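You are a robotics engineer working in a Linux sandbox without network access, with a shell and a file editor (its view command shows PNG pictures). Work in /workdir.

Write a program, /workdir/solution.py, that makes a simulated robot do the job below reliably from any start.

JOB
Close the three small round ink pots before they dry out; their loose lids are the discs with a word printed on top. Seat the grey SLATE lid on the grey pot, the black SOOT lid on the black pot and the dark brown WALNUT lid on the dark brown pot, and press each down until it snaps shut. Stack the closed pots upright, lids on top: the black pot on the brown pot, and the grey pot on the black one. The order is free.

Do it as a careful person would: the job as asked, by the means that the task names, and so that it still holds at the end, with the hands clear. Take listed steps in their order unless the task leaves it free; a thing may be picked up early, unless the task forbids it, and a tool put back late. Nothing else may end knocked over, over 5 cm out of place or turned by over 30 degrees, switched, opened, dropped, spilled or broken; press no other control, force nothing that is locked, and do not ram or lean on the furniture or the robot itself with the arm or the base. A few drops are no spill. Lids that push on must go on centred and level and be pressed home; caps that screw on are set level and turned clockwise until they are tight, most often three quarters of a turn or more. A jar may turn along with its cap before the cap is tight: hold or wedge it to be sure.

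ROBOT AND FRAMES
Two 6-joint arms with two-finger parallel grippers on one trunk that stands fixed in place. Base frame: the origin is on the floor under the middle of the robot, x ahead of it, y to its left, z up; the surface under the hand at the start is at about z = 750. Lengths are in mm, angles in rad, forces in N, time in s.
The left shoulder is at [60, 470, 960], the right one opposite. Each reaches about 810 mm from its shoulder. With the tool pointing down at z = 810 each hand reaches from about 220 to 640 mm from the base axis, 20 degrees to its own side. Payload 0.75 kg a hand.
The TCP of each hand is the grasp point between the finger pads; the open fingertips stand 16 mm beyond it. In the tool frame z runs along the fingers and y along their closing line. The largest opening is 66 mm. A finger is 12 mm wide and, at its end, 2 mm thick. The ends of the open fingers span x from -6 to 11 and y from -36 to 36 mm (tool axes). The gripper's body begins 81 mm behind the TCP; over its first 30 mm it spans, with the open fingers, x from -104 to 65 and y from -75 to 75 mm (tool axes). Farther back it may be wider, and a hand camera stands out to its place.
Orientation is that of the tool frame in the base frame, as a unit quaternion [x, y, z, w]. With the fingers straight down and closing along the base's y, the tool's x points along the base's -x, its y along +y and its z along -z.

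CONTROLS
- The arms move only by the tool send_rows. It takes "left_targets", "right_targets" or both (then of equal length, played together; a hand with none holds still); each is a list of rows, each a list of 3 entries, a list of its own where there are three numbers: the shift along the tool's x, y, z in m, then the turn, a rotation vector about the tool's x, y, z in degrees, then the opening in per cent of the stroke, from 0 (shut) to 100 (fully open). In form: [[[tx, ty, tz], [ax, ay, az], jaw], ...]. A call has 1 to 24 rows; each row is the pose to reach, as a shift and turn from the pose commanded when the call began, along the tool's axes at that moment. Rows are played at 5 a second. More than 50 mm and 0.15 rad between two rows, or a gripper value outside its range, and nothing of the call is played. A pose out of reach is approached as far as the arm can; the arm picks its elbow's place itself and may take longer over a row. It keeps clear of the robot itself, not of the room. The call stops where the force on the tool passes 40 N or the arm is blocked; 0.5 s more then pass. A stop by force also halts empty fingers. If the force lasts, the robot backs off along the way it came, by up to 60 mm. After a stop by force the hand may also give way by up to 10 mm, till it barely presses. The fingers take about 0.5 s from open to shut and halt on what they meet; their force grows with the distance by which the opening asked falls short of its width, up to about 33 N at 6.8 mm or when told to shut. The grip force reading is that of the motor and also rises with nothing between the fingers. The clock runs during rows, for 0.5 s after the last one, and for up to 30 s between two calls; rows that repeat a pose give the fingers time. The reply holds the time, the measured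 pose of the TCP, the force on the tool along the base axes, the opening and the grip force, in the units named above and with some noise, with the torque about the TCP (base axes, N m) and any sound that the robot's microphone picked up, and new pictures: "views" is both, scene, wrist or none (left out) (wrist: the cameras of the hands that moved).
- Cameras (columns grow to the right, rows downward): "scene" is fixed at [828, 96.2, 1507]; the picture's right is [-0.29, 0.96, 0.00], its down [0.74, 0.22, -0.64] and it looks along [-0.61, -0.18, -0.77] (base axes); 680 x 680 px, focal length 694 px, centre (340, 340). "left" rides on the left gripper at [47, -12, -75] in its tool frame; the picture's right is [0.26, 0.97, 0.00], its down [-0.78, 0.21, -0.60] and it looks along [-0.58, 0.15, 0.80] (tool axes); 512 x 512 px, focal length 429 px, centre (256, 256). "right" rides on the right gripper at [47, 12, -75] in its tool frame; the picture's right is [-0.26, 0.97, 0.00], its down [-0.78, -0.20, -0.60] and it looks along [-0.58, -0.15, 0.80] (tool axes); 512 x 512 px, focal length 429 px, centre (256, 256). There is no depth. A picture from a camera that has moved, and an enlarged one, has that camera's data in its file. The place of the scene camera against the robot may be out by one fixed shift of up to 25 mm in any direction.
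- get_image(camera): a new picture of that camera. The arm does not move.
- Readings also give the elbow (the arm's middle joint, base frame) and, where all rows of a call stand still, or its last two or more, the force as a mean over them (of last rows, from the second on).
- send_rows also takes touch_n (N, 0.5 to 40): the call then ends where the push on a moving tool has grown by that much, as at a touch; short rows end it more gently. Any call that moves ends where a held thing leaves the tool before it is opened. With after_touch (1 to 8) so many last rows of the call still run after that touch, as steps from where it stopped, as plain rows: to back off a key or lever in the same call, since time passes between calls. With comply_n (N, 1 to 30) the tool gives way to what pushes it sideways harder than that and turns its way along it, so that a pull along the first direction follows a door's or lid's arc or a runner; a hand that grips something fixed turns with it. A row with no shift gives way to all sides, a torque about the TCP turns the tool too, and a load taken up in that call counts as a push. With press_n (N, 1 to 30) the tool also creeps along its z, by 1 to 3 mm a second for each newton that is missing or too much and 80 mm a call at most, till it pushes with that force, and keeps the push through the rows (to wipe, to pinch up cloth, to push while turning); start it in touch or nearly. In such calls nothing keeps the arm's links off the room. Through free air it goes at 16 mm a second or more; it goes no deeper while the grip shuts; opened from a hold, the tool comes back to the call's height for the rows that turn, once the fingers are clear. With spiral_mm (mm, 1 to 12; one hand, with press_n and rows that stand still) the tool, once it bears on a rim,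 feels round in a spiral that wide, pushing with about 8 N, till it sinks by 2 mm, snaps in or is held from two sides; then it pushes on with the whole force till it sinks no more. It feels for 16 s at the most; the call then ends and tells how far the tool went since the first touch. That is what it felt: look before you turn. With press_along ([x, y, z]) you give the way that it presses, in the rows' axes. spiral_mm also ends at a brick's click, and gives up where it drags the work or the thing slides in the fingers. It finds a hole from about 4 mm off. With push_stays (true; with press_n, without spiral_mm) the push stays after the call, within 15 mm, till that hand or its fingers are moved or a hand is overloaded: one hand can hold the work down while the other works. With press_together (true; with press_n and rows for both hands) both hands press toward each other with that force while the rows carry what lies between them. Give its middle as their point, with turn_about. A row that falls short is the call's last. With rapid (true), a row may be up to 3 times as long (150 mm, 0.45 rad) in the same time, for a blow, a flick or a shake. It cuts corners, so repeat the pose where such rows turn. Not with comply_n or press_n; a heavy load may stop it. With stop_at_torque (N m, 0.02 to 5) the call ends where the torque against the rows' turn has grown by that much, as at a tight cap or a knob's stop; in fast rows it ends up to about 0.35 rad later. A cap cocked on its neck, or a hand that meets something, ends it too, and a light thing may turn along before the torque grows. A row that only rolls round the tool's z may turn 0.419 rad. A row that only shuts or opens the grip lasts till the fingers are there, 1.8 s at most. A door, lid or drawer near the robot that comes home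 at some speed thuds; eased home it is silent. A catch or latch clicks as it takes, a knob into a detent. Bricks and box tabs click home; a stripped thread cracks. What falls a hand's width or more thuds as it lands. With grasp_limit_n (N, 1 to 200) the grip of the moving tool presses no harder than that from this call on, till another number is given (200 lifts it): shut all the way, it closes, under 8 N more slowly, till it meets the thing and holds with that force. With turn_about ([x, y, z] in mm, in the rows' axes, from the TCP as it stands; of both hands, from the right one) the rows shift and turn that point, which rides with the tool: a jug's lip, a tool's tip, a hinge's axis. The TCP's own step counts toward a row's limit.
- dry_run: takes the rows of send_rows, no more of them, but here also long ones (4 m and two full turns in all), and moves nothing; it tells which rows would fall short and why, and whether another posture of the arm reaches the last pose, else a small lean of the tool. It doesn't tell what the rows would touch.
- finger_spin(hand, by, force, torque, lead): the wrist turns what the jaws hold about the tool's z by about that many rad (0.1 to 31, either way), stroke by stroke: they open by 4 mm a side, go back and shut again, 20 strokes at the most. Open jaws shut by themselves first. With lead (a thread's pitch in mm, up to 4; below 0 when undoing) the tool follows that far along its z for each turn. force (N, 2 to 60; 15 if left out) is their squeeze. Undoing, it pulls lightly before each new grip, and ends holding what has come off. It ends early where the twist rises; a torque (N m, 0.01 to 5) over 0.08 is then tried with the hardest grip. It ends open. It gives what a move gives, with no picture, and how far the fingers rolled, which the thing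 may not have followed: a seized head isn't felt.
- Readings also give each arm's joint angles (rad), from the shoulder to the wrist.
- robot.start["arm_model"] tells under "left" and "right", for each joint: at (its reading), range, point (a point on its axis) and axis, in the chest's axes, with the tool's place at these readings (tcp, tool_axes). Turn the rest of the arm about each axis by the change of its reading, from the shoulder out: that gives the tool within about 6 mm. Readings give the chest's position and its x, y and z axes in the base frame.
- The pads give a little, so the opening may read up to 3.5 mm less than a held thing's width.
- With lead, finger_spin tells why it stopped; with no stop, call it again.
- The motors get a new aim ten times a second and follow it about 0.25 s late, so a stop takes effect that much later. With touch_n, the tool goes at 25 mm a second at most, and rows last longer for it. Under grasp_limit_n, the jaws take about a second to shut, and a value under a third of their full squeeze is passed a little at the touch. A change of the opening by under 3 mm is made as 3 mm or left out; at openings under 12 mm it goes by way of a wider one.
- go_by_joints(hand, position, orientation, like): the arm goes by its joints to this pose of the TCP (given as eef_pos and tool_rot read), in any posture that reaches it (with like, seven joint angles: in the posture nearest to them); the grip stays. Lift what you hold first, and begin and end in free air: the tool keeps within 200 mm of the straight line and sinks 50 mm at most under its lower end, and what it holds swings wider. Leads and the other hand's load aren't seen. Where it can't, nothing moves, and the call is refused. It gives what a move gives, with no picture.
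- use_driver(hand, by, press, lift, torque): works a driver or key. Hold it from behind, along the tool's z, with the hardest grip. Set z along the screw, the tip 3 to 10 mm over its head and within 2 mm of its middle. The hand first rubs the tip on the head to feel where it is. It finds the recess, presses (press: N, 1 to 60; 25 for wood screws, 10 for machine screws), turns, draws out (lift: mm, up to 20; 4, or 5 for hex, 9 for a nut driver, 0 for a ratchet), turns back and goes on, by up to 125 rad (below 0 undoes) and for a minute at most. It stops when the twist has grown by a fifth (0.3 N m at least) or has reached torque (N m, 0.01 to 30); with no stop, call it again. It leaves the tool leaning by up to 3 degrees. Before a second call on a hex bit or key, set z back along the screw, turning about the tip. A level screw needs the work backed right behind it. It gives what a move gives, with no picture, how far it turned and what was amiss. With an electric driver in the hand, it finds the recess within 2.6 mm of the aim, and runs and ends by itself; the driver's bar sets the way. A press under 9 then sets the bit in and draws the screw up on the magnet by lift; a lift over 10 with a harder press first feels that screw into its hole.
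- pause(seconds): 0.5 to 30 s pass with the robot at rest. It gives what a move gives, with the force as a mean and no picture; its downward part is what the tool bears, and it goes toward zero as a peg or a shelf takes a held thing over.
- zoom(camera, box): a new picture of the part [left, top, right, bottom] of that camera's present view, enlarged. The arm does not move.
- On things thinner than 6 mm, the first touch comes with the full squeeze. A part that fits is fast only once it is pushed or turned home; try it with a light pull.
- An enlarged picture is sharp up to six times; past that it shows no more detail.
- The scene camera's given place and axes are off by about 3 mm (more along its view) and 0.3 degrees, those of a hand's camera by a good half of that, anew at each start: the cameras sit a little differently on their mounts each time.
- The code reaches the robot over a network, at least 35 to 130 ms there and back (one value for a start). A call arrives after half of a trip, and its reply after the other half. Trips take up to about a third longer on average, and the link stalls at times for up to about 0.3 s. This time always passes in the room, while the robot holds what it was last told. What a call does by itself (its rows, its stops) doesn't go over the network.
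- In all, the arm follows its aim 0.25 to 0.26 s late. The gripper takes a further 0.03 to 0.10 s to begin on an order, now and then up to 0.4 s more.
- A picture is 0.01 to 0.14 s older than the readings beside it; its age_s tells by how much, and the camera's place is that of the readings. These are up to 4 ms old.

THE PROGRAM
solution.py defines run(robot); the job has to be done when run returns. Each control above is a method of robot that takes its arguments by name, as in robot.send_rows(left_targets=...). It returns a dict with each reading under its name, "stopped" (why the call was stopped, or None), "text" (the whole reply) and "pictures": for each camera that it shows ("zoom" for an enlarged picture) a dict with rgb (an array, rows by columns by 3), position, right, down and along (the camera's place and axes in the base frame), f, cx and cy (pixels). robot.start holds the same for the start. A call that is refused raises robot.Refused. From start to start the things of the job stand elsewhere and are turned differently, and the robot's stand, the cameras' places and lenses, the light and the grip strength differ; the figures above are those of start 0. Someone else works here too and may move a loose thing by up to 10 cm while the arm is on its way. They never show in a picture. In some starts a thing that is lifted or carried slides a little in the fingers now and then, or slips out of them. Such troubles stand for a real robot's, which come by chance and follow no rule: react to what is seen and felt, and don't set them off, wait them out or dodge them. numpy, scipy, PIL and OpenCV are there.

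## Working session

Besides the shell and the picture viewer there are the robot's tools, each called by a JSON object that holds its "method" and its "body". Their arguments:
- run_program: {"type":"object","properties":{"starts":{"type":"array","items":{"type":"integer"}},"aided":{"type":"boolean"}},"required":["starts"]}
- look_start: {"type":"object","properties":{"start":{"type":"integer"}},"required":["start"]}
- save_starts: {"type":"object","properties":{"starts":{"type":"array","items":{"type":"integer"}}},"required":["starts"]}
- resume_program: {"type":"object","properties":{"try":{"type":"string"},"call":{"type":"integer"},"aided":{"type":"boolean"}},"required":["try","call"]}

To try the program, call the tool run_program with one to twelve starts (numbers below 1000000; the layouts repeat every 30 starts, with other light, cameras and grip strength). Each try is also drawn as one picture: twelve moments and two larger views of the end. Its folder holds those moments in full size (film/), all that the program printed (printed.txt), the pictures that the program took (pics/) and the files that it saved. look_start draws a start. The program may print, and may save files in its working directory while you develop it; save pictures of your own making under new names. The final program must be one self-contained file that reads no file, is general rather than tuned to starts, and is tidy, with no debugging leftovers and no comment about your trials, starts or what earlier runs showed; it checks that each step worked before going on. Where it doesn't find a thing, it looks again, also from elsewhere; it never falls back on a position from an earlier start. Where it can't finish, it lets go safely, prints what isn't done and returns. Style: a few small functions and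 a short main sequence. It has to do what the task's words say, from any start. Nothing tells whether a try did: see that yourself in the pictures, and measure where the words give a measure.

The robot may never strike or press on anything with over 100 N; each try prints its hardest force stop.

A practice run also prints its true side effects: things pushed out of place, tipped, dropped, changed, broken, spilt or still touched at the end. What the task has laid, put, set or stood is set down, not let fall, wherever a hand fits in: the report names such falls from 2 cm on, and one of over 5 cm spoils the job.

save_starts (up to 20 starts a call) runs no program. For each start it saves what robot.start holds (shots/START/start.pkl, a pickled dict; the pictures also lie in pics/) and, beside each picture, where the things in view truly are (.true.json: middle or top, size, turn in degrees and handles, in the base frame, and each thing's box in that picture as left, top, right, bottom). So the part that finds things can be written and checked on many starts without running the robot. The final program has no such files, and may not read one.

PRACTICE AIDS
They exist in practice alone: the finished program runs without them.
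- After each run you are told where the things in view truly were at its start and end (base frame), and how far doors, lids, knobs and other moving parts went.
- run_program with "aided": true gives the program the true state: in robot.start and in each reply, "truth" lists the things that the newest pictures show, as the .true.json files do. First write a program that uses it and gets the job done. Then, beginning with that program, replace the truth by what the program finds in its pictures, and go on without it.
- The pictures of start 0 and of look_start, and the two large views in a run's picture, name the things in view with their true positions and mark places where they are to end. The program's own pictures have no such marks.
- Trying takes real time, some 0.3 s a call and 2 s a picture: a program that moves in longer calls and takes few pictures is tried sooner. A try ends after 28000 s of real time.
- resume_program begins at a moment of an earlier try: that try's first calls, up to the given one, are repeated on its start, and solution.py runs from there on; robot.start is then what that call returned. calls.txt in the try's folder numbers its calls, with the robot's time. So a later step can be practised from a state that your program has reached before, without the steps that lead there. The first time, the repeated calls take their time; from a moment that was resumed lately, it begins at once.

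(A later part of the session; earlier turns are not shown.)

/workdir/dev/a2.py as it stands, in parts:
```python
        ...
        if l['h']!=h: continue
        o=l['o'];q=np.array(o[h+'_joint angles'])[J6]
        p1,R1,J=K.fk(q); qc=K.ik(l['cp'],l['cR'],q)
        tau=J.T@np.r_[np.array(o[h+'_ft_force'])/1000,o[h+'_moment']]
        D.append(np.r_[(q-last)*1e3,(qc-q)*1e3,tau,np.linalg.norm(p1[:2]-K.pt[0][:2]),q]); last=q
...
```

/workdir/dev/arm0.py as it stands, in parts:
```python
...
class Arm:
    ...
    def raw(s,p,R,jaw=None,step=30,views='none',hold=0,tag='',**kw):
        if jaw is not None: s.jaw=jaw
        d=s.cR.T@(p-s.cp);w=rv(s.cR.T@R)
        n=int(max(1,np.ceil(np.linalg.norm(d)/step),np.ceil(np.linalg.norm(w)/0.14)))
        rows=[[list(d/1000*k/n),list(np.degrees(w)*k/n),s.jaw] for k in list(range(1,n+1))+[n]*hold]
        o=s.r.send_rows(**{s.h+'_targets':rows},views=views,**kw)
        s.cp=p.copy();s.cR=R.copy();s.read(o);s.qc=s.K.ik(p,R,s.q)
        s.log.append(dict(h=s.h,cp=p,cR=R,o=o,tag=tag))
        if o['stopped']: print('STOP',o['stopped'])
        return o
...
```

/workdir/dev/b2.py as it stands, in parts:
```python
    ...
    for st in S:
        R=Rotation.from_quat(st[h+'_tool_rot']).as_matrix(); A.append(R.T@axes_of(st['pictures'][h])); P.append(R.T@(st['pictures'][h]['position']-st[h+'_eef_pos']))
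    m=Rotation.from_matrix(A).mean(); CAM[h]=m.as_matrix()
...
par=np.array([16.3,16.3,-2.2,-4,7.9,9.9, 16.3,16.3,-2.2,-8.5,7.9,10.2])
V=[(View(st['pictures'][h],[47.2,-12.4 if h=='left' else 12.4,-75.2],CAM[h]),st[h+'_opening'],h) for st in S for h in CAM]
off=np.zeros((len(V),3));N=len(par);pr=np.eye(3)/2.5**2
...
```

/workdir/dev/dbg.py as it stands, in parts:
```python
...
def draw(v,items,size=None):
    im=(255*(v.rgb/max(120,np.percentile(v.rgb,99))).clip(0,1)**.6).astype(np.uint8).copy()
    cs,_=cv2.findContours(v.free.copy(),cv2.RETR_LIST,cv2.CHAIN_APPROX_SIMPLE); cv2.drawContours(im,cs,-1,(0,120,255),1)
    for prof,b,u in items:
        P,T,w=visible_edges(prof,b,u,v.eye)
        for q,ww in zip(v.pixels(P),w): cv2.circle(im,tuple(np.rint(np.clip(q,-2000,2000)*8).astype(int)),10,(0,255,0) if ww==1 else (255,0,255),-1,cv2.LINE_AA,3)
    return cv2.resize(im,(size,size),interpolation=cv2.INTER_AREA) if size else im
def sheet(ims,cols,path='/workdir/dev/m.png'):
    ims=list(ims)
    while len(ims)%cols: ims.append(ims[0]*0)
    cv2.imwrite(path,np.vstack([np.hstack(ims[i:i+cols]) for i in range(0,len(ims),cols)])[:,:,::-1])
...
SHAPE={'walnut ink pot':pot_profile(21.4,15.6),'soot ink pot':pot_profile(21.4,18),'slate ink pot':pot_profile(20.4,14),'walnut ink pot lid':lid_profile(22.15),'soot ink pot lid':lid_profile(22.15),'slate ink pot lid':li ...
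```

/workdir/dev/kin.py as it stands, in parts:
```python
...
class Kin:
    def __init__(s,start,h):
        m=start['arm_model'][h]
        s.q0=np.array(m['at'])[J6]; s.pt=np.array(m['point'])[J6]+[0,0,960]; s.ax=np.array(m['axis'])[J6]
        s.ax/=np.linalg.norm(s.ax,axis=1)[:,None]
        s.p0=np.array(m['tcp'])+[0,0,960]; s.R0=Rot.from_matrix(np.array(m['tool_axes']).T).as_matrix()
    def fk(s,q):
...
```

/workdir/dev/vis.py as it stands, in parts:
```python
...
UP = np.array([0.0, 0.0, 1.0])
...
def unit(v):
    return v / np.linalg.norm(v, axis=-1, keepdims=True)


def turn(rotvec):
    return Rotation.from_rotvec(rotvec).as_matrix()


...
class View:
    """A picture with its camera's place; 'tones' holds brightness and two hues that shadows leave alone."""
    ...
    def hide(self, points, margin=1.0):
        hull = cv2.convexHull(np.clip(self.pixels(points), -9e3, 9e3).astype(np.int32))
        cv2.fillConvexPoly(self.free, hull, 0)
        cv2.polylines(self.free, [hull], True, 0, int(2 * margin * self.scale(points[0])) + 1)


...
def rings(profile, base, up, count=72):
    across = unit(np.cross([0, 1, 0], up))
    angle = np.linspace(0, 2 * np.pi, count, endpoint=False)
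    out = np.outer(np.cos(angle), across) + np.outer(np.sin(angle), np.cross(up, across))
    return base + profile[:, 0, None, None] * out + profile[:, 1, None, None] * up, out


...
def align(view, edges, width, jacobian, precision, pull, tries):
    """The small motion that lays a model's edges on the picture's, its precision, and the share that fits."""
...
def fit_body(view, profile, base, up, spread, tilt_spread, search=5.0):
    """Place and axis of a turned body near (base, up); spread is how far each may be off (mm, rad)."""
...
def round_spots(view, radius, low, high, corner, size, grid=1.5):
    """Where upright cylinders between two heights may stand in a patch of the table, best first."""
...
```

View /workdir/dev/m.png

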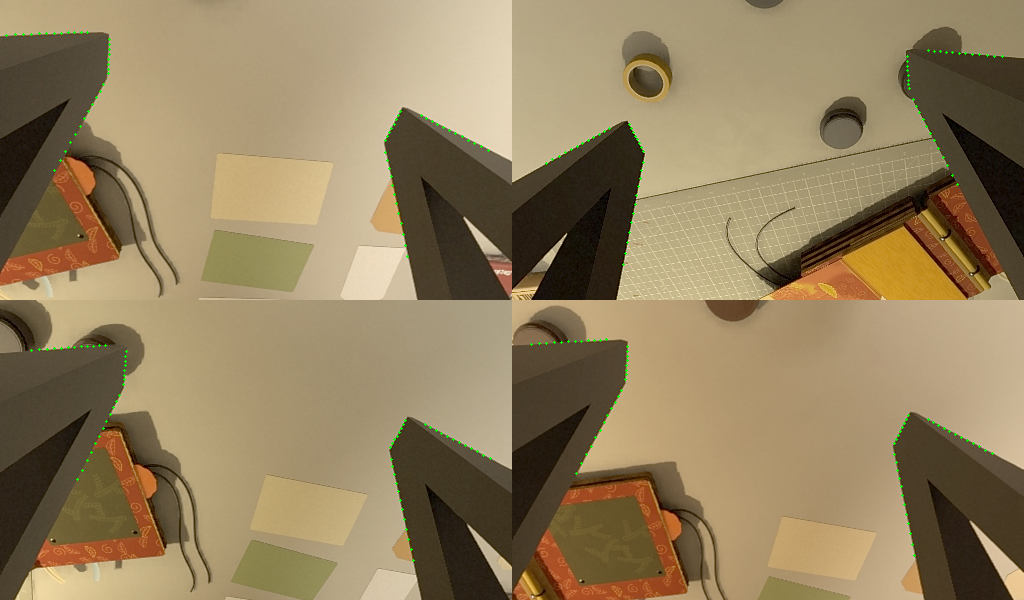

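```bash
cd /workdir; cat > dev/arm.py <<'E'
from vis import *

JOINTS = [0, 1, 3, 4, 5, 6]
STIFFNESS = np.array([43, 265, 227, 10, 37, 10]) * 1e3
PLAY = np.array([[-2, -24, -7, -3, -4, -2], [2, 12, 7, 3, 4, 2]]) * 1e-3
TIP = 16.0
FINGER_EDGES = (((7, 0, 15.9), (-1, 0, 16.2)), ((-2.2, 0, 13), (-4.65, 0, -15)), ((8.05, 4, 14), (9.9, 13, 0)),
                ((7, 0, 16), (-1, 0, 16)), ((-2.57, 0, 13), (-8.48, 0, -15)), ((8.05, 4, 14), (10.2, 13, 0)))
FINGER_HULL = np.array([(8, 0, 16), (8, 3, 16), (-2.3, 0, 16), (-13, 0, -40), (-13, 30, -40), (16, 36, -38), (22, 0, -40)])
LOG = []
def note(*a):
    LOG.append(' '.join(str(np.round(x, 2)) if isinstance(x, (float, np.ndarray)) else str(x) for x in a))


def rotvec(rot):
    return Rotation.from_matrix(rot).as_rotvec()


def tool_frame(yaw, lean):
    return turn([0, 0, yaw]) @ turn([0, -lean, 0]) @ np.diag([-1.0, 1.0, -1.0])


def between(a, b, mm, rad):
    """Evenly spaced poses after a up to b."""
    twist = rotvec(b[1] @ a[1].T)
    count = int(max(np.linalg.norm(b[0] - a[0]) / mm, np.linalg.norm(twist) / rad)) + 1
    return [(a[0] + t * (b[0] - a[0]), turn(t * twist) @ a[1]) for t in np.arange(1, count + 1) / count]


class Hand:
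    def __init__(self, robot, side):
        self.robot, self.side, self.sign = robot, side, 1 if side == "left" else -1
        model, chest = robot.start["arm_model"][side], np.array(robot.start["chest position"])
        self.q0 = np.array(model["at"])[JOINTS]
        self.pivots = np.array(model["point"])[JOINTS] + chest
        self.axes = unit(np.array(model["axis"])[JOINTS])
        self.home = np.array(model["tcp"]) + chest, Rotation.from_matrix(np.transpose(model["tool_axes"])).as_matrix()
        self.skew, self.skew_spread = np.eye(3), 0.06
        self.play, self.jaw = PLAY.copy(), 100.0
        self.read(robot.start)
        self.command, self.lead = (self.pos, self.rot), np.zeros(6)
        s = self.sign
        self.eye = np.array([47.2, -12.4 * s, -75.2])
        self.optics = Rotation.from_matrix(np.transpose(
            [[.2562 * s, .9666, 0], [-.7759, .2054 * s, -.5965], [-.5766, .1531 * s, .8026]])).as_matrix()
        self.held = None

    def forward(self, q):
        rot, shift, axes, pivots = np.eye(3), np.zeros(3), [], []
        for axis, pivot, step in zip(self.axes, self.pivots, turn(self.axes * (q - self.q0)[:, None])):
            axes.append(rot @ axis)
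            pivots.append(rot @ pivot + shift)
            shift, rot = shift + rot @ (pivot - step @ pivot), rot @ step
        pos = rot @ self.home[0] + shift
        return pos, rot @ self.home[1], np.c_[np.cross(axes, pos - np.array(pivots)), axes].T

    def inverse(self, pos, rot, q):
        weights = np.array([1, 1, 1, 200, 200, 200])
        for _ in range(40):
            at, facing, J = self.forward(q)
            miss, J = weights * np.r_[pos - at, rotvec(rot @ facing.T)], weights[:, None] * J
            if np.abs(miss).max() < 0.01:
                break
            step = np.linalg.solve(J.T @ J + 10 * np.eye(6), J.T @ miss)
            q = q + step / max(1, np.abs(step).max() / 0.3)
        return q

    def read(self, reply):
        self.reply = reply
        self.pos = np.array(reply[self.side + "_eef_pos"])
        self.read_rot = Rotation.from_quat(reply[self.side + "_tool_rot"]).as_matrix()
        self.q = self.inverse(self.pos, self.read_rot, np.array(reply[self.side + "_joint angles"])[JOINTS])
        self.opening = reply[self.side + "_opening"]
        self.force = np.array(reply[self.side + "_ft_force"])

    @property
    def rot(self):
        return self.read_rot @ self.skew

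    def send(self, joint_path, settle=2):
        poses = [self.command]
        for q in joint_path:
            poses += between(poses[-1], self.forward(q)[:2], 48, 0.145)
        poses = poses[1:] + poses[-1:] * settle
        for first in range(0, len(poses), 24):
            (at, facing), part = self.command, poses[first:first + 24]
            rows = [[((p - at) @ facing / 1000).tolist(), np.degrees(rotvec(facing.T @ r)).tolist(), self.jaw] for p, r in part]
            self.read(self.robot.send_rows(**{self.side + "_targets": rows}))
            self.command = part[-1]
            if self.reply["stopped"]:
                note('STOP', self.reply["stopped"])
            snd = [l for l in self.reply['text'].split('\n') if not l.startswith(('left', 'right', 'chest', 'clock'))]
            if snd: note('TEXT', snd)

    def move(self, *poses, pace=30, learn=True):
        """Goes through the poses, leading each joint by the lag that its friction causes."""
        q, path, last = self.q, [], (self.pos, self.rot)
        way = np.zeros(6, int)
        for goal in poses:
            for pos, rot in between(last, goal, pace, 0.12):
                new = self.inverse(pos, rot @ self.skew.T, q)
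                way = np.where(np.abs(new - q) > 8e-4, np.sign(new - q), way).astype(int)
                self.lead = np.where(way == 0, self.lead, np.where(way > 0, self.play[1], self.play[0]))
                q = new
                path.append(q + self.lead)
            last = goal
        q_before = self.q
        self.send(path)
        if learn:
            lag = path[-1] - self.q
            for j in np.nonzero(way)[0]:
                k = int(way[j] > 0)
                self.play[k, j] = np.clip(lag[j], PLAY[k, j] - 0.012, PLAY[k, j] + 0.012)
        note('move', self.side, self.reply['clock'], 'to', last[0], 'err', self.pos - last[0], 'dq', ((q - q_before) * 1e3).round(), 'lag', ((path[-1] - self.q) * 1e3).round(), 'F', self.force)

    def grip(self, width):
        self.jaw = float(np.clip(width / 0.66, 0, 100))
        self.send([], settle=4)

    def press(self, newtons):
        torque = self.forward(self.q)[2][:3].T @ (-newtons * UP)
        way = np.clip(torque / STIFFNESS / 0.005, -1, 1)
        self.lead = np.abs(way) * np.where(way > 0, PLAY[1], PLAY[0])
        self.send([self.q + self.lead + torque / STIFFNESS])

    def view(self, picture):
        view = View(picture, self.pos + self.rot @ self.eye, self.rot @ self.optics)
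        for side in (-1, 1):
            view.hide(self.pos + ((FINGER_HULL + [0, self.opening / 2, 0]) * [1, side, 1]) @ self.rot.T)
        return view

    def close_up(self, point, radius=34):
        local = (point - self.pos - self.rot @ self.eye) @ self.rot @ self.optics
        half = np.clip(429 * radius / local[2] * np.linalg.norm(local) / local[2], 43, 256)
        middle = np.clip(256 + 429 * local[:2] / local[2], half, 512 - half)
        box = np.rint(np.r_[middle - half, middle + half]).astype(int).tolist()
        self.picture = self.robot.zoom(camera=self.side, box=box)["pictures"]["zoom"]
        return self.view(self.picture)

    def find_fingers(self, picture):
        """Puts the camera where it has to be for the open fingertips to look as they do."""
        ends = (np.array(FINGER_EDGES) + [0, self.opening / 2, 0])
        ends[:, :, 1] *= np.repeat([-self.sign, self.sign], 3)[:, None]
        points = np.linspace(ends[:, 0], ends[:, 1], 10).reshape(-1, 3)
        edges = points, np.tile(unit(ends[:, 1] - ends[:, 0]), (10, 1)), np.ones(60)
        for width, tries in ((25, 1500), (4, 0), (4, 0)):
            shift, _, score, _ = align(View(picture, self.eye, self.optics), edges, width, lambda _, moves: moves,
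                                       np.eye(3) / 3 ** 2, np.zeros(3), tries)
            self.eye = self.eye - shift
        note('fingers', self.side, self.eye, score)
        return score > 0.5
E
cat > dev/exp1.py <<'E'
from arm import *
from dbg import SHAPE, draw, sheet
import pickle
np.set_printoptions(precision=2, suppress=True, linewidth=200)
IMS=[];DATA=[]
def T(h,n):
    for t in h.reply.get('truth',[]):
        if t['name']==n: return t['centre'],t['tilt'],t['foot_top_z']
def see(h,n,base,spread,search=5,level=True,tilt=None):
    v=h.close_up(base+[0,0,8])
    if h.held is not None:
        hn,hb,hu=h.held
        b,u,q,sh,H=fit_body(v,SHAPE[hn],h.pos+h.rot@hb,h.rot@hu,1,.02,2)
        v0=v.free.copy()
        v.hide(rings(SHAPE[hn],h.pos+h.rot@hb,h.rot@hu)[0].reshape(-1,3),.7)
        note('  held',(b-h.pos)@h.rot,np.degrees(u@h.rot),q,sh)
    if search>5:
        base=round_spots(v,21,base[2]-3,base[2]+SHAPE[n][-1,1]-5,base[:2]-20,(40,40))[0][1]
    b,u,q,sh,H=fit_body(v,SHAPE[n],base,UP,spread,tilt or h.skew_spread,min(search,5))
    note('  see',n,b,np.degrees(u[:2]),q,sh,'sd',np.sqrt(np.diag(np.linalg.inv(H)))*[1,1,1,57,57])
    IMS.append(draw(v,[(SHAPE[n],b,u)],384)); DATA.append(dict(n=n,pic=h.picture,eye=v.eye,axes=v.axes,free=v.free,b=b,u=u,held=h.held,pos=h.pos,rot=h.rot,side=h.side))
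    if level:
        fix=turn(np.cross(u,UP)); b=h.pos+fix@(b-h.pos); h.skew=h.read_rot.T@fix@h.rot; h.skew_spread=0.015
    return b
def posture(h,c):
    d=c[:2]-h.pivots[0][:2]; return np.arctan2(d[1],d[0]),np.arcsin(np.clip((np.linalg.norm(d)-560)/200,0,1))
def pick(h,n,base,yaw,lean,height):
    R=tool_frame(yaw,lean); G=np.array([3+3*np.sin(lean),0,TIP]); up=np.array([0,0,height+(7.8-G[0])*np.sin(lean)])
    goal=lambda back:(base+up-R@G-back*R[:,2],R)
    h.move((np.r_[h.pos[:2],max(h.pos[2],850)],h.rot),(goal(45)[0]+[0,0,30],R),goal(45)); base=see(h,n,base,8,20)
    h.move(goal(15)); base=see(h,n,base,3)
    h.move(goal(4)); base=see(h,n,base,2)
    for k in range(4):
        h.move(goal(0)); base=see(h,n,base,2); e=h.pos-goal(0)[0]; note('  miss',e)
        if abs(e[2])<.6 and np.linalg.norm(e[:2])<1.5: break
    hb,hu=(base-h.pos)@h.rot,UP@h.rot
    h.grip(0); note('grip',h.opening,h.reply[h.side+'_finger_force'],T(h,n),'before',hb,np.degrees(hu))
    hb[1]=0
    h.move((h.pos+[0,0,35],R)); v=h.close_up(h.pos+h.rot@hb)
    b,u,q,sh,H=fit_body(v,SHAPE[n],h.pos+h.rot@hb,h.rot@hu,2,.05)
    IMS.append(draw(v,[(SHAPE[n],b,u)],384)); DATA.append(dict(n=n,pic=h.picture,eye=v.eye,axes=v.axes,free=v.free,b=b,u=u,held=None,pos=h.pos,rot=h.rot,side=h.side))
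    h.held=n,(b-h.pos)@h.rot,u@h.rot; note('held',h.held[1],np.degrees(h.held[2]),q,sh,h.opening,T(h,n))
def seat(h,n,base,yaw,lean,off):
    hn,hb,hu=h.held; R=tool_frame(yaw,lean); R=turn(np.cross(R@hu,UP))@R; top=SHAPE[n][-1,1]
    goal=lambda z,back=0:(base+off+[0,0,top+z]-R@hb+back*R[:,0]*[1,1,0],R)
    h.move(goal(20,35)); base=see(h,n,base,8,20)
    h.move(goal(10)); base=see(h,n,base,(3,3,2),level=False,tilt=.005)
    for k in range(4):
        h.move(goal(3)); base=see(h,n,base,(2,2,1.5),level=False,tilt=.005); e=h.pos+h.rot@hb-(base+off+[0,0,top+3]); note('  miss',e,T(h,hn),T(h,n))
        if np.linalg.norm(e[:2])<.6: break
    for z in (0,-2,-4,-6,-8):
        h.move(goal(z),learn=False); note('z',z,h.pos+h.rot@hb-base,T(h,hn),T(h,n))
    see(h,n,base,(2,2,1.5),level=False,tilt=.005)
    for F in (5,10,15,20,25,30):
        h.press(F); note('press',F,h.pos+h.rot@hb-base,h.force,T(h,hn),T(h,n))
    see(h,n,base,(2,2,3),level=False,tilt=.005)
    h.move((h.pos,h.rot),learn=False); h.lead*=0; h.send([h.q]); h.grip(56); h.held=None; h.move((h.pos-40*R[:,2],R)); note('end',T(h,hn),T(h,n)); h.grip(66)
    v=h.close_up(base+[0,0,8]); IMS.append(draw(v,[],384)); DATA.append(dict(n=n+' closed',pic=h.picture,eye=v.eye,axes=v.axes,free=v.free,b=base,u=UP,held=None,pos=h.pos,rot=h.rot,side=h.side))
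def main(robot,offs):
    P={t['name']:np.r_[t['centre'][:2],750.] for t in robot.start['truth'] if 'ink' in t['name']}
    H={s:Hand(robot,s) for s in ('left','right')}
    park=lambda h:h.move((np.r_[h.pos[:2],max(h.pos[2],900)],h.rot),(np.array([330,470.*h.sign,950]),tool_frame(0,0)),pace=40)
    try:
        for s,h in H.items(): h.find_fingers(robot.start['pictures'][s])
        park(H['right'])
        for (s,c),off in zip((('left','walnut'),('right','soot'),('right','slate')),offs):
            h=H[s]; p,l=P[c+' ink pot'],P[c+' ink pot lid']; lean=max(posture(h,p)[1],posture(h,l)[1]); note('=====',c,np.degrees(lean),off)
            pick(h,c+' ink pot lid',l,posture(h,l)[0],lean,1.0); seat(h,c+' ink pot',p,posture(h,p)[0],lean,np.array(off))
            if s=='left': park(h)
    finally:
        open('log.txt','w').write('\n'.join(LOG)); sheet(IMS,6,'looks.png'); pickle.dump(DATA,open('data.pkl','wb'))
E
cat > solution.py <<'E'
import sys; sys.path.insert(0,'/workdir/dev')
import exp1
def run(robot): exp1.main(robot,[(0,0,0),(0,0,0),(0,2,0)])
E
```

```text
(no output)
```

{"method": "run_program", "body": {"starts": [2], "aided": true}}

```text
start 2: the program crashed; ended at 68 s after 57 calls; force stops 0; side effects: ink pot/cap is still touched; picture: runs/005_start2/film.png
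truly, at the start (base frame, mm): walnut ink pot middle [489.0, 76.0, 758.0], turned -99.0 degrees; soot ink pot middle [490.0, 4.0, 759.0], turned 150.0 degrees; slate ink pot middle [458.0, -197.0, 757.0], turned 160.0 degrees; walnut ink pot lid middle [360.0, 140.0, 753.0], turned -90.0 degrees; soot ink pot lid middle [360.0, 0.0, 753.0], turned -90.0 degrees; slate ink pot lid middle [360.0, -140.0, 753.0], turned -90.0 degrees; washi tape roll middle [410.0, -260.0, 757.0], turned -90.0 degrees; journal card middle [635.0, 79.0, 766.0], turned 114.0 degrees; chipboard card middle [595.0, 295.0, 750.0], turned -87.0 degrees; red album page middle [644.0, 63.0, 766.0], turned to 180.5 degrees (shut 0.0, open 180.0); album tie middle [659.0, -207.0, 753.0]; album tie middle [643.0, 181.0, 752.0]; album cover middle [642.0, 63.0, 756.0], turned to 180.5 degrees (shut 0.0, open 180.0)
truly, at the end (base frame, mm): walnut ink pot middle [485.0, 80.0, 758.0], turned -99.0 degrees; soot ink pot middle [490.0, 4.0, 759.0], turned 150.0 degrees; slate ink pot middle [458.0, -197.0, 757.0], turned 160.0 degrees; walnut ink pot lid middle [485.0, 80.0, 764.0], turned -85.0 degrees; soot ink pot lid middle [467.0, -21.0, 791.0], turned -99.0 degrees; journal card middle [635.0, 79.0, 766.0], turned 114.0 degrees; red album page middle [644.0, 63.0, 766.0], turned to 180.5 degrees (shut 0.0, open 180.0); album cover middle [642.0, 63.0, 756.0], turned to 180.5 degrees (shut 0.0, open 180.0); washi tape roll middle [410.0, -260.0, 757.0], turned -90.0 degrees; olive album page middle [707.0, -83.0, 773.0], turned to -0.0 degrees (shut 0.0, open 180.0); paper bag album middle [706.0, -80.0, 767.0], turned -66.0 degrees; striped album page middle [710.0, -83.0, 782.0], turned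 to -0.0 degrees (shut 0.0, open 180.0); album tie middle [659.0, -207.0, 753.0]; album tie middle [643.0, 181.0, 752.0]; album tie middle [662.0, 173.0, 752.0]; floral pull-out card middle [754.0, -162.0, 785.0], turned -66.0 degrees
truly, parts that move: red album page turns from 0 (shut) to 180 (open) degrees: 180.5 at the start, 180.5 to 180.5 on the way, 180.5 at the end; album cover turns from 0 (shut) to 180 (open) degrees: 180.5 at the start, 180.5 to 180.5 on the way, 180.5 at the end; olive album page turns from 0 (shut) to 180 (open) degrees: -0 at the start, -0 to -0 on the way, -0 at the end; striped album page turns from 0 (shut) to 180 (open) degrees: -0 at the start, -0 to -0 on the way, -0 at the end; brown album page turns from 0 (shut) to 180 (open) degrees: -0 at the start, -0 to -0 on the way, -0 at the end
Traceback (most recent call last):
  File "solution.py", line 3, in run
    def run(robot): exp1.main(robot,[(0,0,0),(0,0,0),(0,2,0)])
                    ~~~~~~~~~^^^^^^^^^^^^^^^^^^^^^^^^^^^^^^^^^
  File "/workdir/dev/exp1.py", line 68, in main
    pick(h,c+' ink pot lid',l,posture(h,l)[0],lean,1.0); seat(h,c+' ink pot',p,posture(h,p)[0],lean,np.array(off))
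                                                         ~~~~^^^^^^^^^^^^^^^^^^^^^^^^^^^^^^^^^^^^^^^^^^^^^^^^^^^^^
  File "/workdir/dev/exp1.py", line 46, in seat
    h.move(goal(20,35)); base=see(h,n,base,8,20)
                              ~~~^^^^^^^^^^^^^^^
  File "/workdir/dev/exp1.py", line 18, in see
    base=round_spots(v,21,base[2]-3,base[2]+SHAPE[n][-1,1]-5,base[:2]-20,(40,40))[0][1]
         ~~~~~~~~~~~~~~~~~~~~~~~~~~~~~~~~~~~~~~~~~~~~~~~~~~~~~~~~~~~~~~~~~~~~~~~~^^^
IndexError: list index out of range
```

```bash
cd /workdir; cut -c1-220 runs/005_start2/log.txt
```

```text
fingers left [ 46.57 -13.07 -76.26] 0.89
fingers right [ 47.66  11.81 -74.41] 0.87
move right 3.4 to [ 330. -470.  950.] err [-0.8  2.3 -0.7] dq [-903. -495.  881.   -0. -396. -905.] lag [  1.  14.   3. -17.  -2.  10.] F [1.9 0.6 6.1]
===== walnut 6.51 (0, 0, 0)
move left 6.5 to [357.58 142.66 812.49] err [-0.48 -0.56  0.61] dq [ -55.  263.  442.   -2. -830. -886.] lag [-4. 13.  8.  3. -6. -5.] F [ 2.1 -3.3  6.1]
  see walnut ink pot lid [361.28 141.94 748.81] [ 0.71 -1.89] 0.65 1.0 sd [0.08 0.05 0.17 0.39 0.34]
move left 8.2 to [361.94 139.97 781.59] err [-0.04  0.83  0.01] dq [  1.  94. -41. -19. -21.  12.] lag [ -0.  12.  -5.  -6. -12.   9.] F [-10.1  11.1   5.6]
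  see walnut ink pot lid [361.61 140.41 748.97] [0.27 0.08] 0.66 1.0 sd [0.06 0.05 0.13 0.31 0.27]
move left 10.3 to [362.47 139.68 770.72] err [ 0.23 -1.08  0.18] dq [ -1.  26.  -1.   4. -28.   0.] lag [-2. 13. -6.  1. -6.  2.] F [-9.3  8.7  5.3]
  see walnut ink pot lid [361.56 140.35 748.75] [-0.05  0.15] 0.69 1.0 sd [0.06 0.05 0.11 0.29 0.25]
move left 11.8 to [362.55 139.29 766.54] err [ 1.65 -1.19  0.86] dq [-0. 10.  0. -1. -7. -1.] lag [-3. 14. -3. -0. -1. -1.] F [-4.3  3.2  5.7]
  see walnut ink pot lid [361.47 140.44 748.52] [-0.05 -0.07] 0.69 1.0 sd [0.06 0.05 0.11 0.28 0.25]
  miss [ 1.74 -1.2   1.1 ]
move left 13.4 to [362.46 139.3  766.3 ] err [-0.36  0.7  -0.5 ] dq [ 0.  1.  2.  3.  5. -0.] lag [-1. 14.  6.  0.  4.  5.] F [-2.7  2.7  1.1]
  see walnut ink pot lid [361.49 140.29 748.61] [-0.06  0.01] 0.68 1.0 sd [0.06 0.05 0.11 0.27 0.24]
  miss [-0.38  0.82 -0.59]
grip 42.6 33.2 ([361.0, 141.0, 754.0], 0, [750.0, 757.0]) before [ 2.55 -0.26 17.01] [ -6.36  -0.05 -56.94]
move left 16.8 to [362.2 140.9 800.8] err [-1.   1.9 -1.8] dq [ -0. -78.  -5.   3.  80.  -4.] lag [ -2. -27.  -8.   4.   1.  -7.] F [-1.4  1.1 -9.5]
held [ 2.25  0.08 16.85] [ -6.07  -0.2  -56.97] 0.78 0.73 42.6 ([360.0, 143.0, 787.0], 0, [783.0, 791.0])
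move left 18.9 to [463.67  99.21 802.59] err [-0.27  0.59 -1.09] dq [ -87.  295. -578.   10.  282.   -4.] lag [ -1.  14. -14.  -2.   6.   8.] F [-18.6  16.5   1.5]
  held [ 2.25  0.1  16.77] [ -6.32  -0.01 -56.95] 0.81 0.34
  see walnut ink pot [489.68  76.6  750.21] [ 0.19 -0.25] 0.81 0.25 sd [0.7  0.56 0.86 0.59 0.73]
move left 20.8 to [490.17  76.05 792.99] err [ 1.63  0.65 -1.19] dq [   1.  166. -297.   -6.  137.   -3.] lag [-1.  4.  3. -0. -6.  0.] F [-23.2  21.2   2. ]
  held [ 2.34  0.02 16.68] [ -6.23  -0.23 -56.96] 0.77 0.74
  see walnut ink pot [490.97  76.51 747.44] [-0.16 -0.04] 0.57 0.38 sd [0.1  0.08 0.45 0.23 0.22]
move left 22.6 to [491.28  76.19 783.04] err [ 0.12 -0.09  2.66] dq [  1.   8.  15.  -0. -28.   5.] lag [ 3.  7.  8. -2. -7.  3.] F [-2.5  2.7  4.4]
  held [ 2.38  0.01 16.62] [ -6.32  -0.16 -56.95] 0.75 0.73
  see walnut ink pot [490.73  76.44 747.26] [-0.19 -0.02] 0.56 0.3 sd [0.12 0.09 0.48 0.24 0.24]
  miss [ 0.32 -0.04  2.84] ([490.0, 76.0, 774.0], 1, [770.0, 777.0]) ([489.0, 76.0, 758.0], 0, [750.0, 766.0])
move left 24.2 to [491.05  76.11 779.86] err [-0.05 -0.11  1.14] dq [  1.   8.   5.  -2. -13.  -4.] lag [  2.   6.  15.   1. -16.  -5.] F [1.8 0.3 5.1]
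z 0 [-0.08 -0.07 16.75] ([489.0, 75.0, 769.0], 1, [765.0, 773.0]) ([489.0, 76.0, 758.0], 0, [750.0, 766.0])
move left 25.5 to [491.05  76.11 777.86] err [-0.15 -0.21  0.84] dq [ -1.   2.   8.   1. -13.  -5.] lag [  2.   5.  15.  -0. -15.  -3.] F [ 0.7 -0.8  5.5]
z -2 [-0.18 -0.16 14.45] ([489.0, 75.0, 766.0], 1, [763.0, 770.0]) ([489.0, 75.0, 758.0], 0, [750.0, 766.0])
move left 26.7 to [491.05  76.11 775.86] err [ 0.45 -0.81  1.84] dq [ -1.   1.   8.   1. -12.  -3.] lag [ -2.   7.  15.  -1. -12.   1.] F [ 2.2 -3.   6.2]
z -4 [ 0.47 -0.82 13.44] ([490.0, 75.0, 766.0], 0, [762.0, 769.0]) ([490.0, 75.0, 758.0], 0, [750.0, 766.0])
move left 27.9 to [491.05  76.11 773.86] err [ 0.75 -0.91  3.64] dq [-1.  3.  7.  1. -9.  1.] lag [ -2.   8.  18.  -1. -17.   3.] F [ 0.9 -2.4  8.2]
z -6 [ 0.77 -0.92 13.24] ([490.0, 75.0, 765.0], 0, [762.0, 769.0]) ([490.0, 75.0, 758.0], 0, [750.0, 766.0])
move left 29.1 to [491.05  76.11 771.86] err [ 0.85 -1.01  5.64] dq [ -0.   5.  11.   1. -14.  -0.] lag [ -2.  14.  15.  -2. -16.   2.] F [-3.9  3.   9.4]
z -8 [ 0.89 -1.06 13.24] ([490.0, 75.0, 765.0], 0, [762.0, 769.0]) ([490.0, 75.0, 758.0], 0, [750.0, 766.0])
  held [ 2.29  0.04 16.76] [ -6.06  -0.04 -56.97] 0.74 0.73
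  see walnut ink pot [489.38  78.79 747.23] [ 0.03 -0.02] 0.18 0.38 sd [0.16 0.08 0.52 0.27 0.26]
press 5 [ 0.67 -0.82 13.04] [-2.7  2.2  9.6] ([490.0, 75.0, 765.0], 0, [762.0, 769.0]) ([490.0, 75.0, 758.0], 0, [750.0, 766.0])
TEXT ['heard: snap']
press 10 [-0.13  0.02 11.95] [ 0.8 -1.  12.6] ([489.0, 76.0, 764.0], 0, [761.0, 768.0]) ([489.0, 76.0, 758.0], 0, [750.0, 766.0])
press 15 [-0.6   0.41 11.75] [12.  -9.7 19.3] ([489.0, 76.0, 764.0], 0, [761.0, 768.0]) ([489.0, 76.0, 758.0], 0, [750.0, 766.0])
press 20 [-1.74  1.29 10.55] [12.3 -9.5 23. ] ([488.0, 76.0, 764.0], 0, [760.0, 768.0]) ([488.0, 76.0, 758.0], 0, [750.0, 766.0])
press 25 [-3.39  2.68  8.86] [ 16.8 -14.6  25.2] ([487.0, 77.0, 764.0], 0, [760.0, 768.0]) ([487.0, 77.0, 758.0], 0, [750.0, 766.0])
press 30 [-5.27  4.35  6.66] [ 9.1 -9.1 28.6] ([485.0, 79.0, 764.0], 1, [761.0, 768.0]) ([485.0, 79.0, 758.0], 0, [750.0, 766.0])
  held [ 2.62  1.12 16.02] [ -6.05  -0.09 -56.98] 0.29 0.73
  see walnut ink pot [487.91  79.11 751.33] [ 0.05 -0.03] 0.64 0.25 sd [0.4  0.24 0.44 0.28 0.28]
move left 38.9 to [486.2  80.3 770.9] err [-0.8  0.1  0. ] dq [0. 0. 0. 0. 0. 0.] lag [-0. 12.  8. -2. -0.  0.] F [-0.4  0.9  6.7]
move left 44.1 to [482.17  83.86 811.17] err [ 1.03 -0.66 -5.47] dq [   3. -110.   80.  -12.   -3.    5.] lag [  5. -45.  24.  -5.  -9.   4.] F [ 20.8 -18.3  -6.8]
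end ([485.0, 80.0, 764.0], 0, [761.0, 768.0]) ([485.0, 80.0, 758.0], 0, [750.0, 766.0])
move left 49.8 to [330. 470. 950.] err [-2.3 -1.1  1. ] dq [ -734. -1111.  1206.    -7.     2.     9.] lag [  2. -16.   3. -16.   5.  11.] F [14.1 -1.6 -1.2]
===== soot 23.59 (0, 0, 0)
move right 54.6 to [348.93 -17.33 810.02] err [ 1.07 -0.67  0.38] dq [1006.  816. -567.  -17. -661.   12.] lag [ 4. 13.  7.  3. -9. -3.] F [0.9 0.6 5.7]
  see soot ink pot lid [359.79  -0.71 748.89] [-0.79  2.75] 0.69 1.0 sd [0.09 0.11 0.16 0.21 0.21]
move right 56.4 to [354.34  -4.98 782.2 ] err [-0.34 -0.12 -0.6 ] dq [ 21. 102. -91. -82.  19.  62.] lag [ 2. 11. -5.  6. -0. -0.] F [ -9.7 -17.    4.3]
  see soot ink pot lid [359.56   2.09 749.69] [-0.11 -0.26] 0.63 1.0 sd [0.1  0.1  0.13 0.2  0.18]
move right 57.8 to [357.26  -1.55 772.1 ] err [-1.16  0.45 -0.4 ] dq [ -4.  29. -17.   9. -21.  -3.] lag [ -2.  10.  -5.   7. -11.   1.] F [ -9.9 -14.8   6.1]
  see soot ink pot lid [359.98   2.09 749.48] [ 0.05 -0.09] 0.65 1.0 sd [0.1  0.09 0.11 0.19 0.16]
move right 59.4 to [358.62  -0.1  768.26] err [0.18 1.3  1.54] dq [-4. 12. -9.  7. -6.  0.] lag [ -3.  11.   1.  11. -16.  -6.] F [-10.7 -15.3   5.2]
  see soot ink pot lid [359.84   1.84 749.56] [-0.15 -0.09] 0.67 1.0 sd [0.08 0.09 0.1  0.18 0.16]
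  miss [0.39 1.55 1.46]
move right 60.8 to [358.41  -0.35 768.34] err [1.79 1.35 0.76] dq [ -1.  -2.  10.   0. -10.  -0.] lag [ -1. -25.  10.   3.  -9.   7.] F [ 8.8 16.4 -6.7]
  see soot ink pot lid [360.07   1.75 749.48] [-0.04 -0.07] 0.66 1.0 sd [0.08 0.09 0.1  0.18 0.16]
  miss [1.52 1.42 0.84]
move right 62.3 to [358.68  -0.42 768.26] err [0.62 0.12 0.34] dq [ 2. -1.  4. -4.  5.  9.] lag [  3. -26.  12.   5.  -2.   1.] F [ 8.7 14.2 -7.2]
  see soot ink pot lid [359.94   1.74 749.65] [0.03 0.1 ] 0.65 1.0 sd [0.08 0.09 0.1  0.17 0.16]
  miss [0.72 0.08 0.16]
grip 42.6 33.3 ([359.0, -1.0, 754.0], 0, [750.0, 757.0]) before [ 5.69  0.55 18.19] [-23.01   0.05 -52.47]
move right 65.5 to [357.8  -1.  803.6] err [-2.4 -2.1 -5.2] dq [ -0. -72.  -1.  10.  69. -18.] lag [  2. -32.  -3.   3.  -6.  -6.] F [ 0.4 -0.8 -9.9]
held [ 5.53 -0.21 18.  ] [-23.27   0.25 -52.36] 0.85 0.77 42.6 ([356.0, -3.0, 783.0], 1, [779.0, 787.0])
move right 67.6 to [466.85 -21.23 806.7 ] err [-0.85  0.73 -1.3 ] dq [-174.  140. -300.   13.  139.  -32.] lag [ -2.   6.   3.  -1. -11.   5.] F [-15.6 -17.6   2.9]
  held [ 5.54 -0.2  18.  ] [-23.2    0.26 -52.39] 0.84 0.72
```

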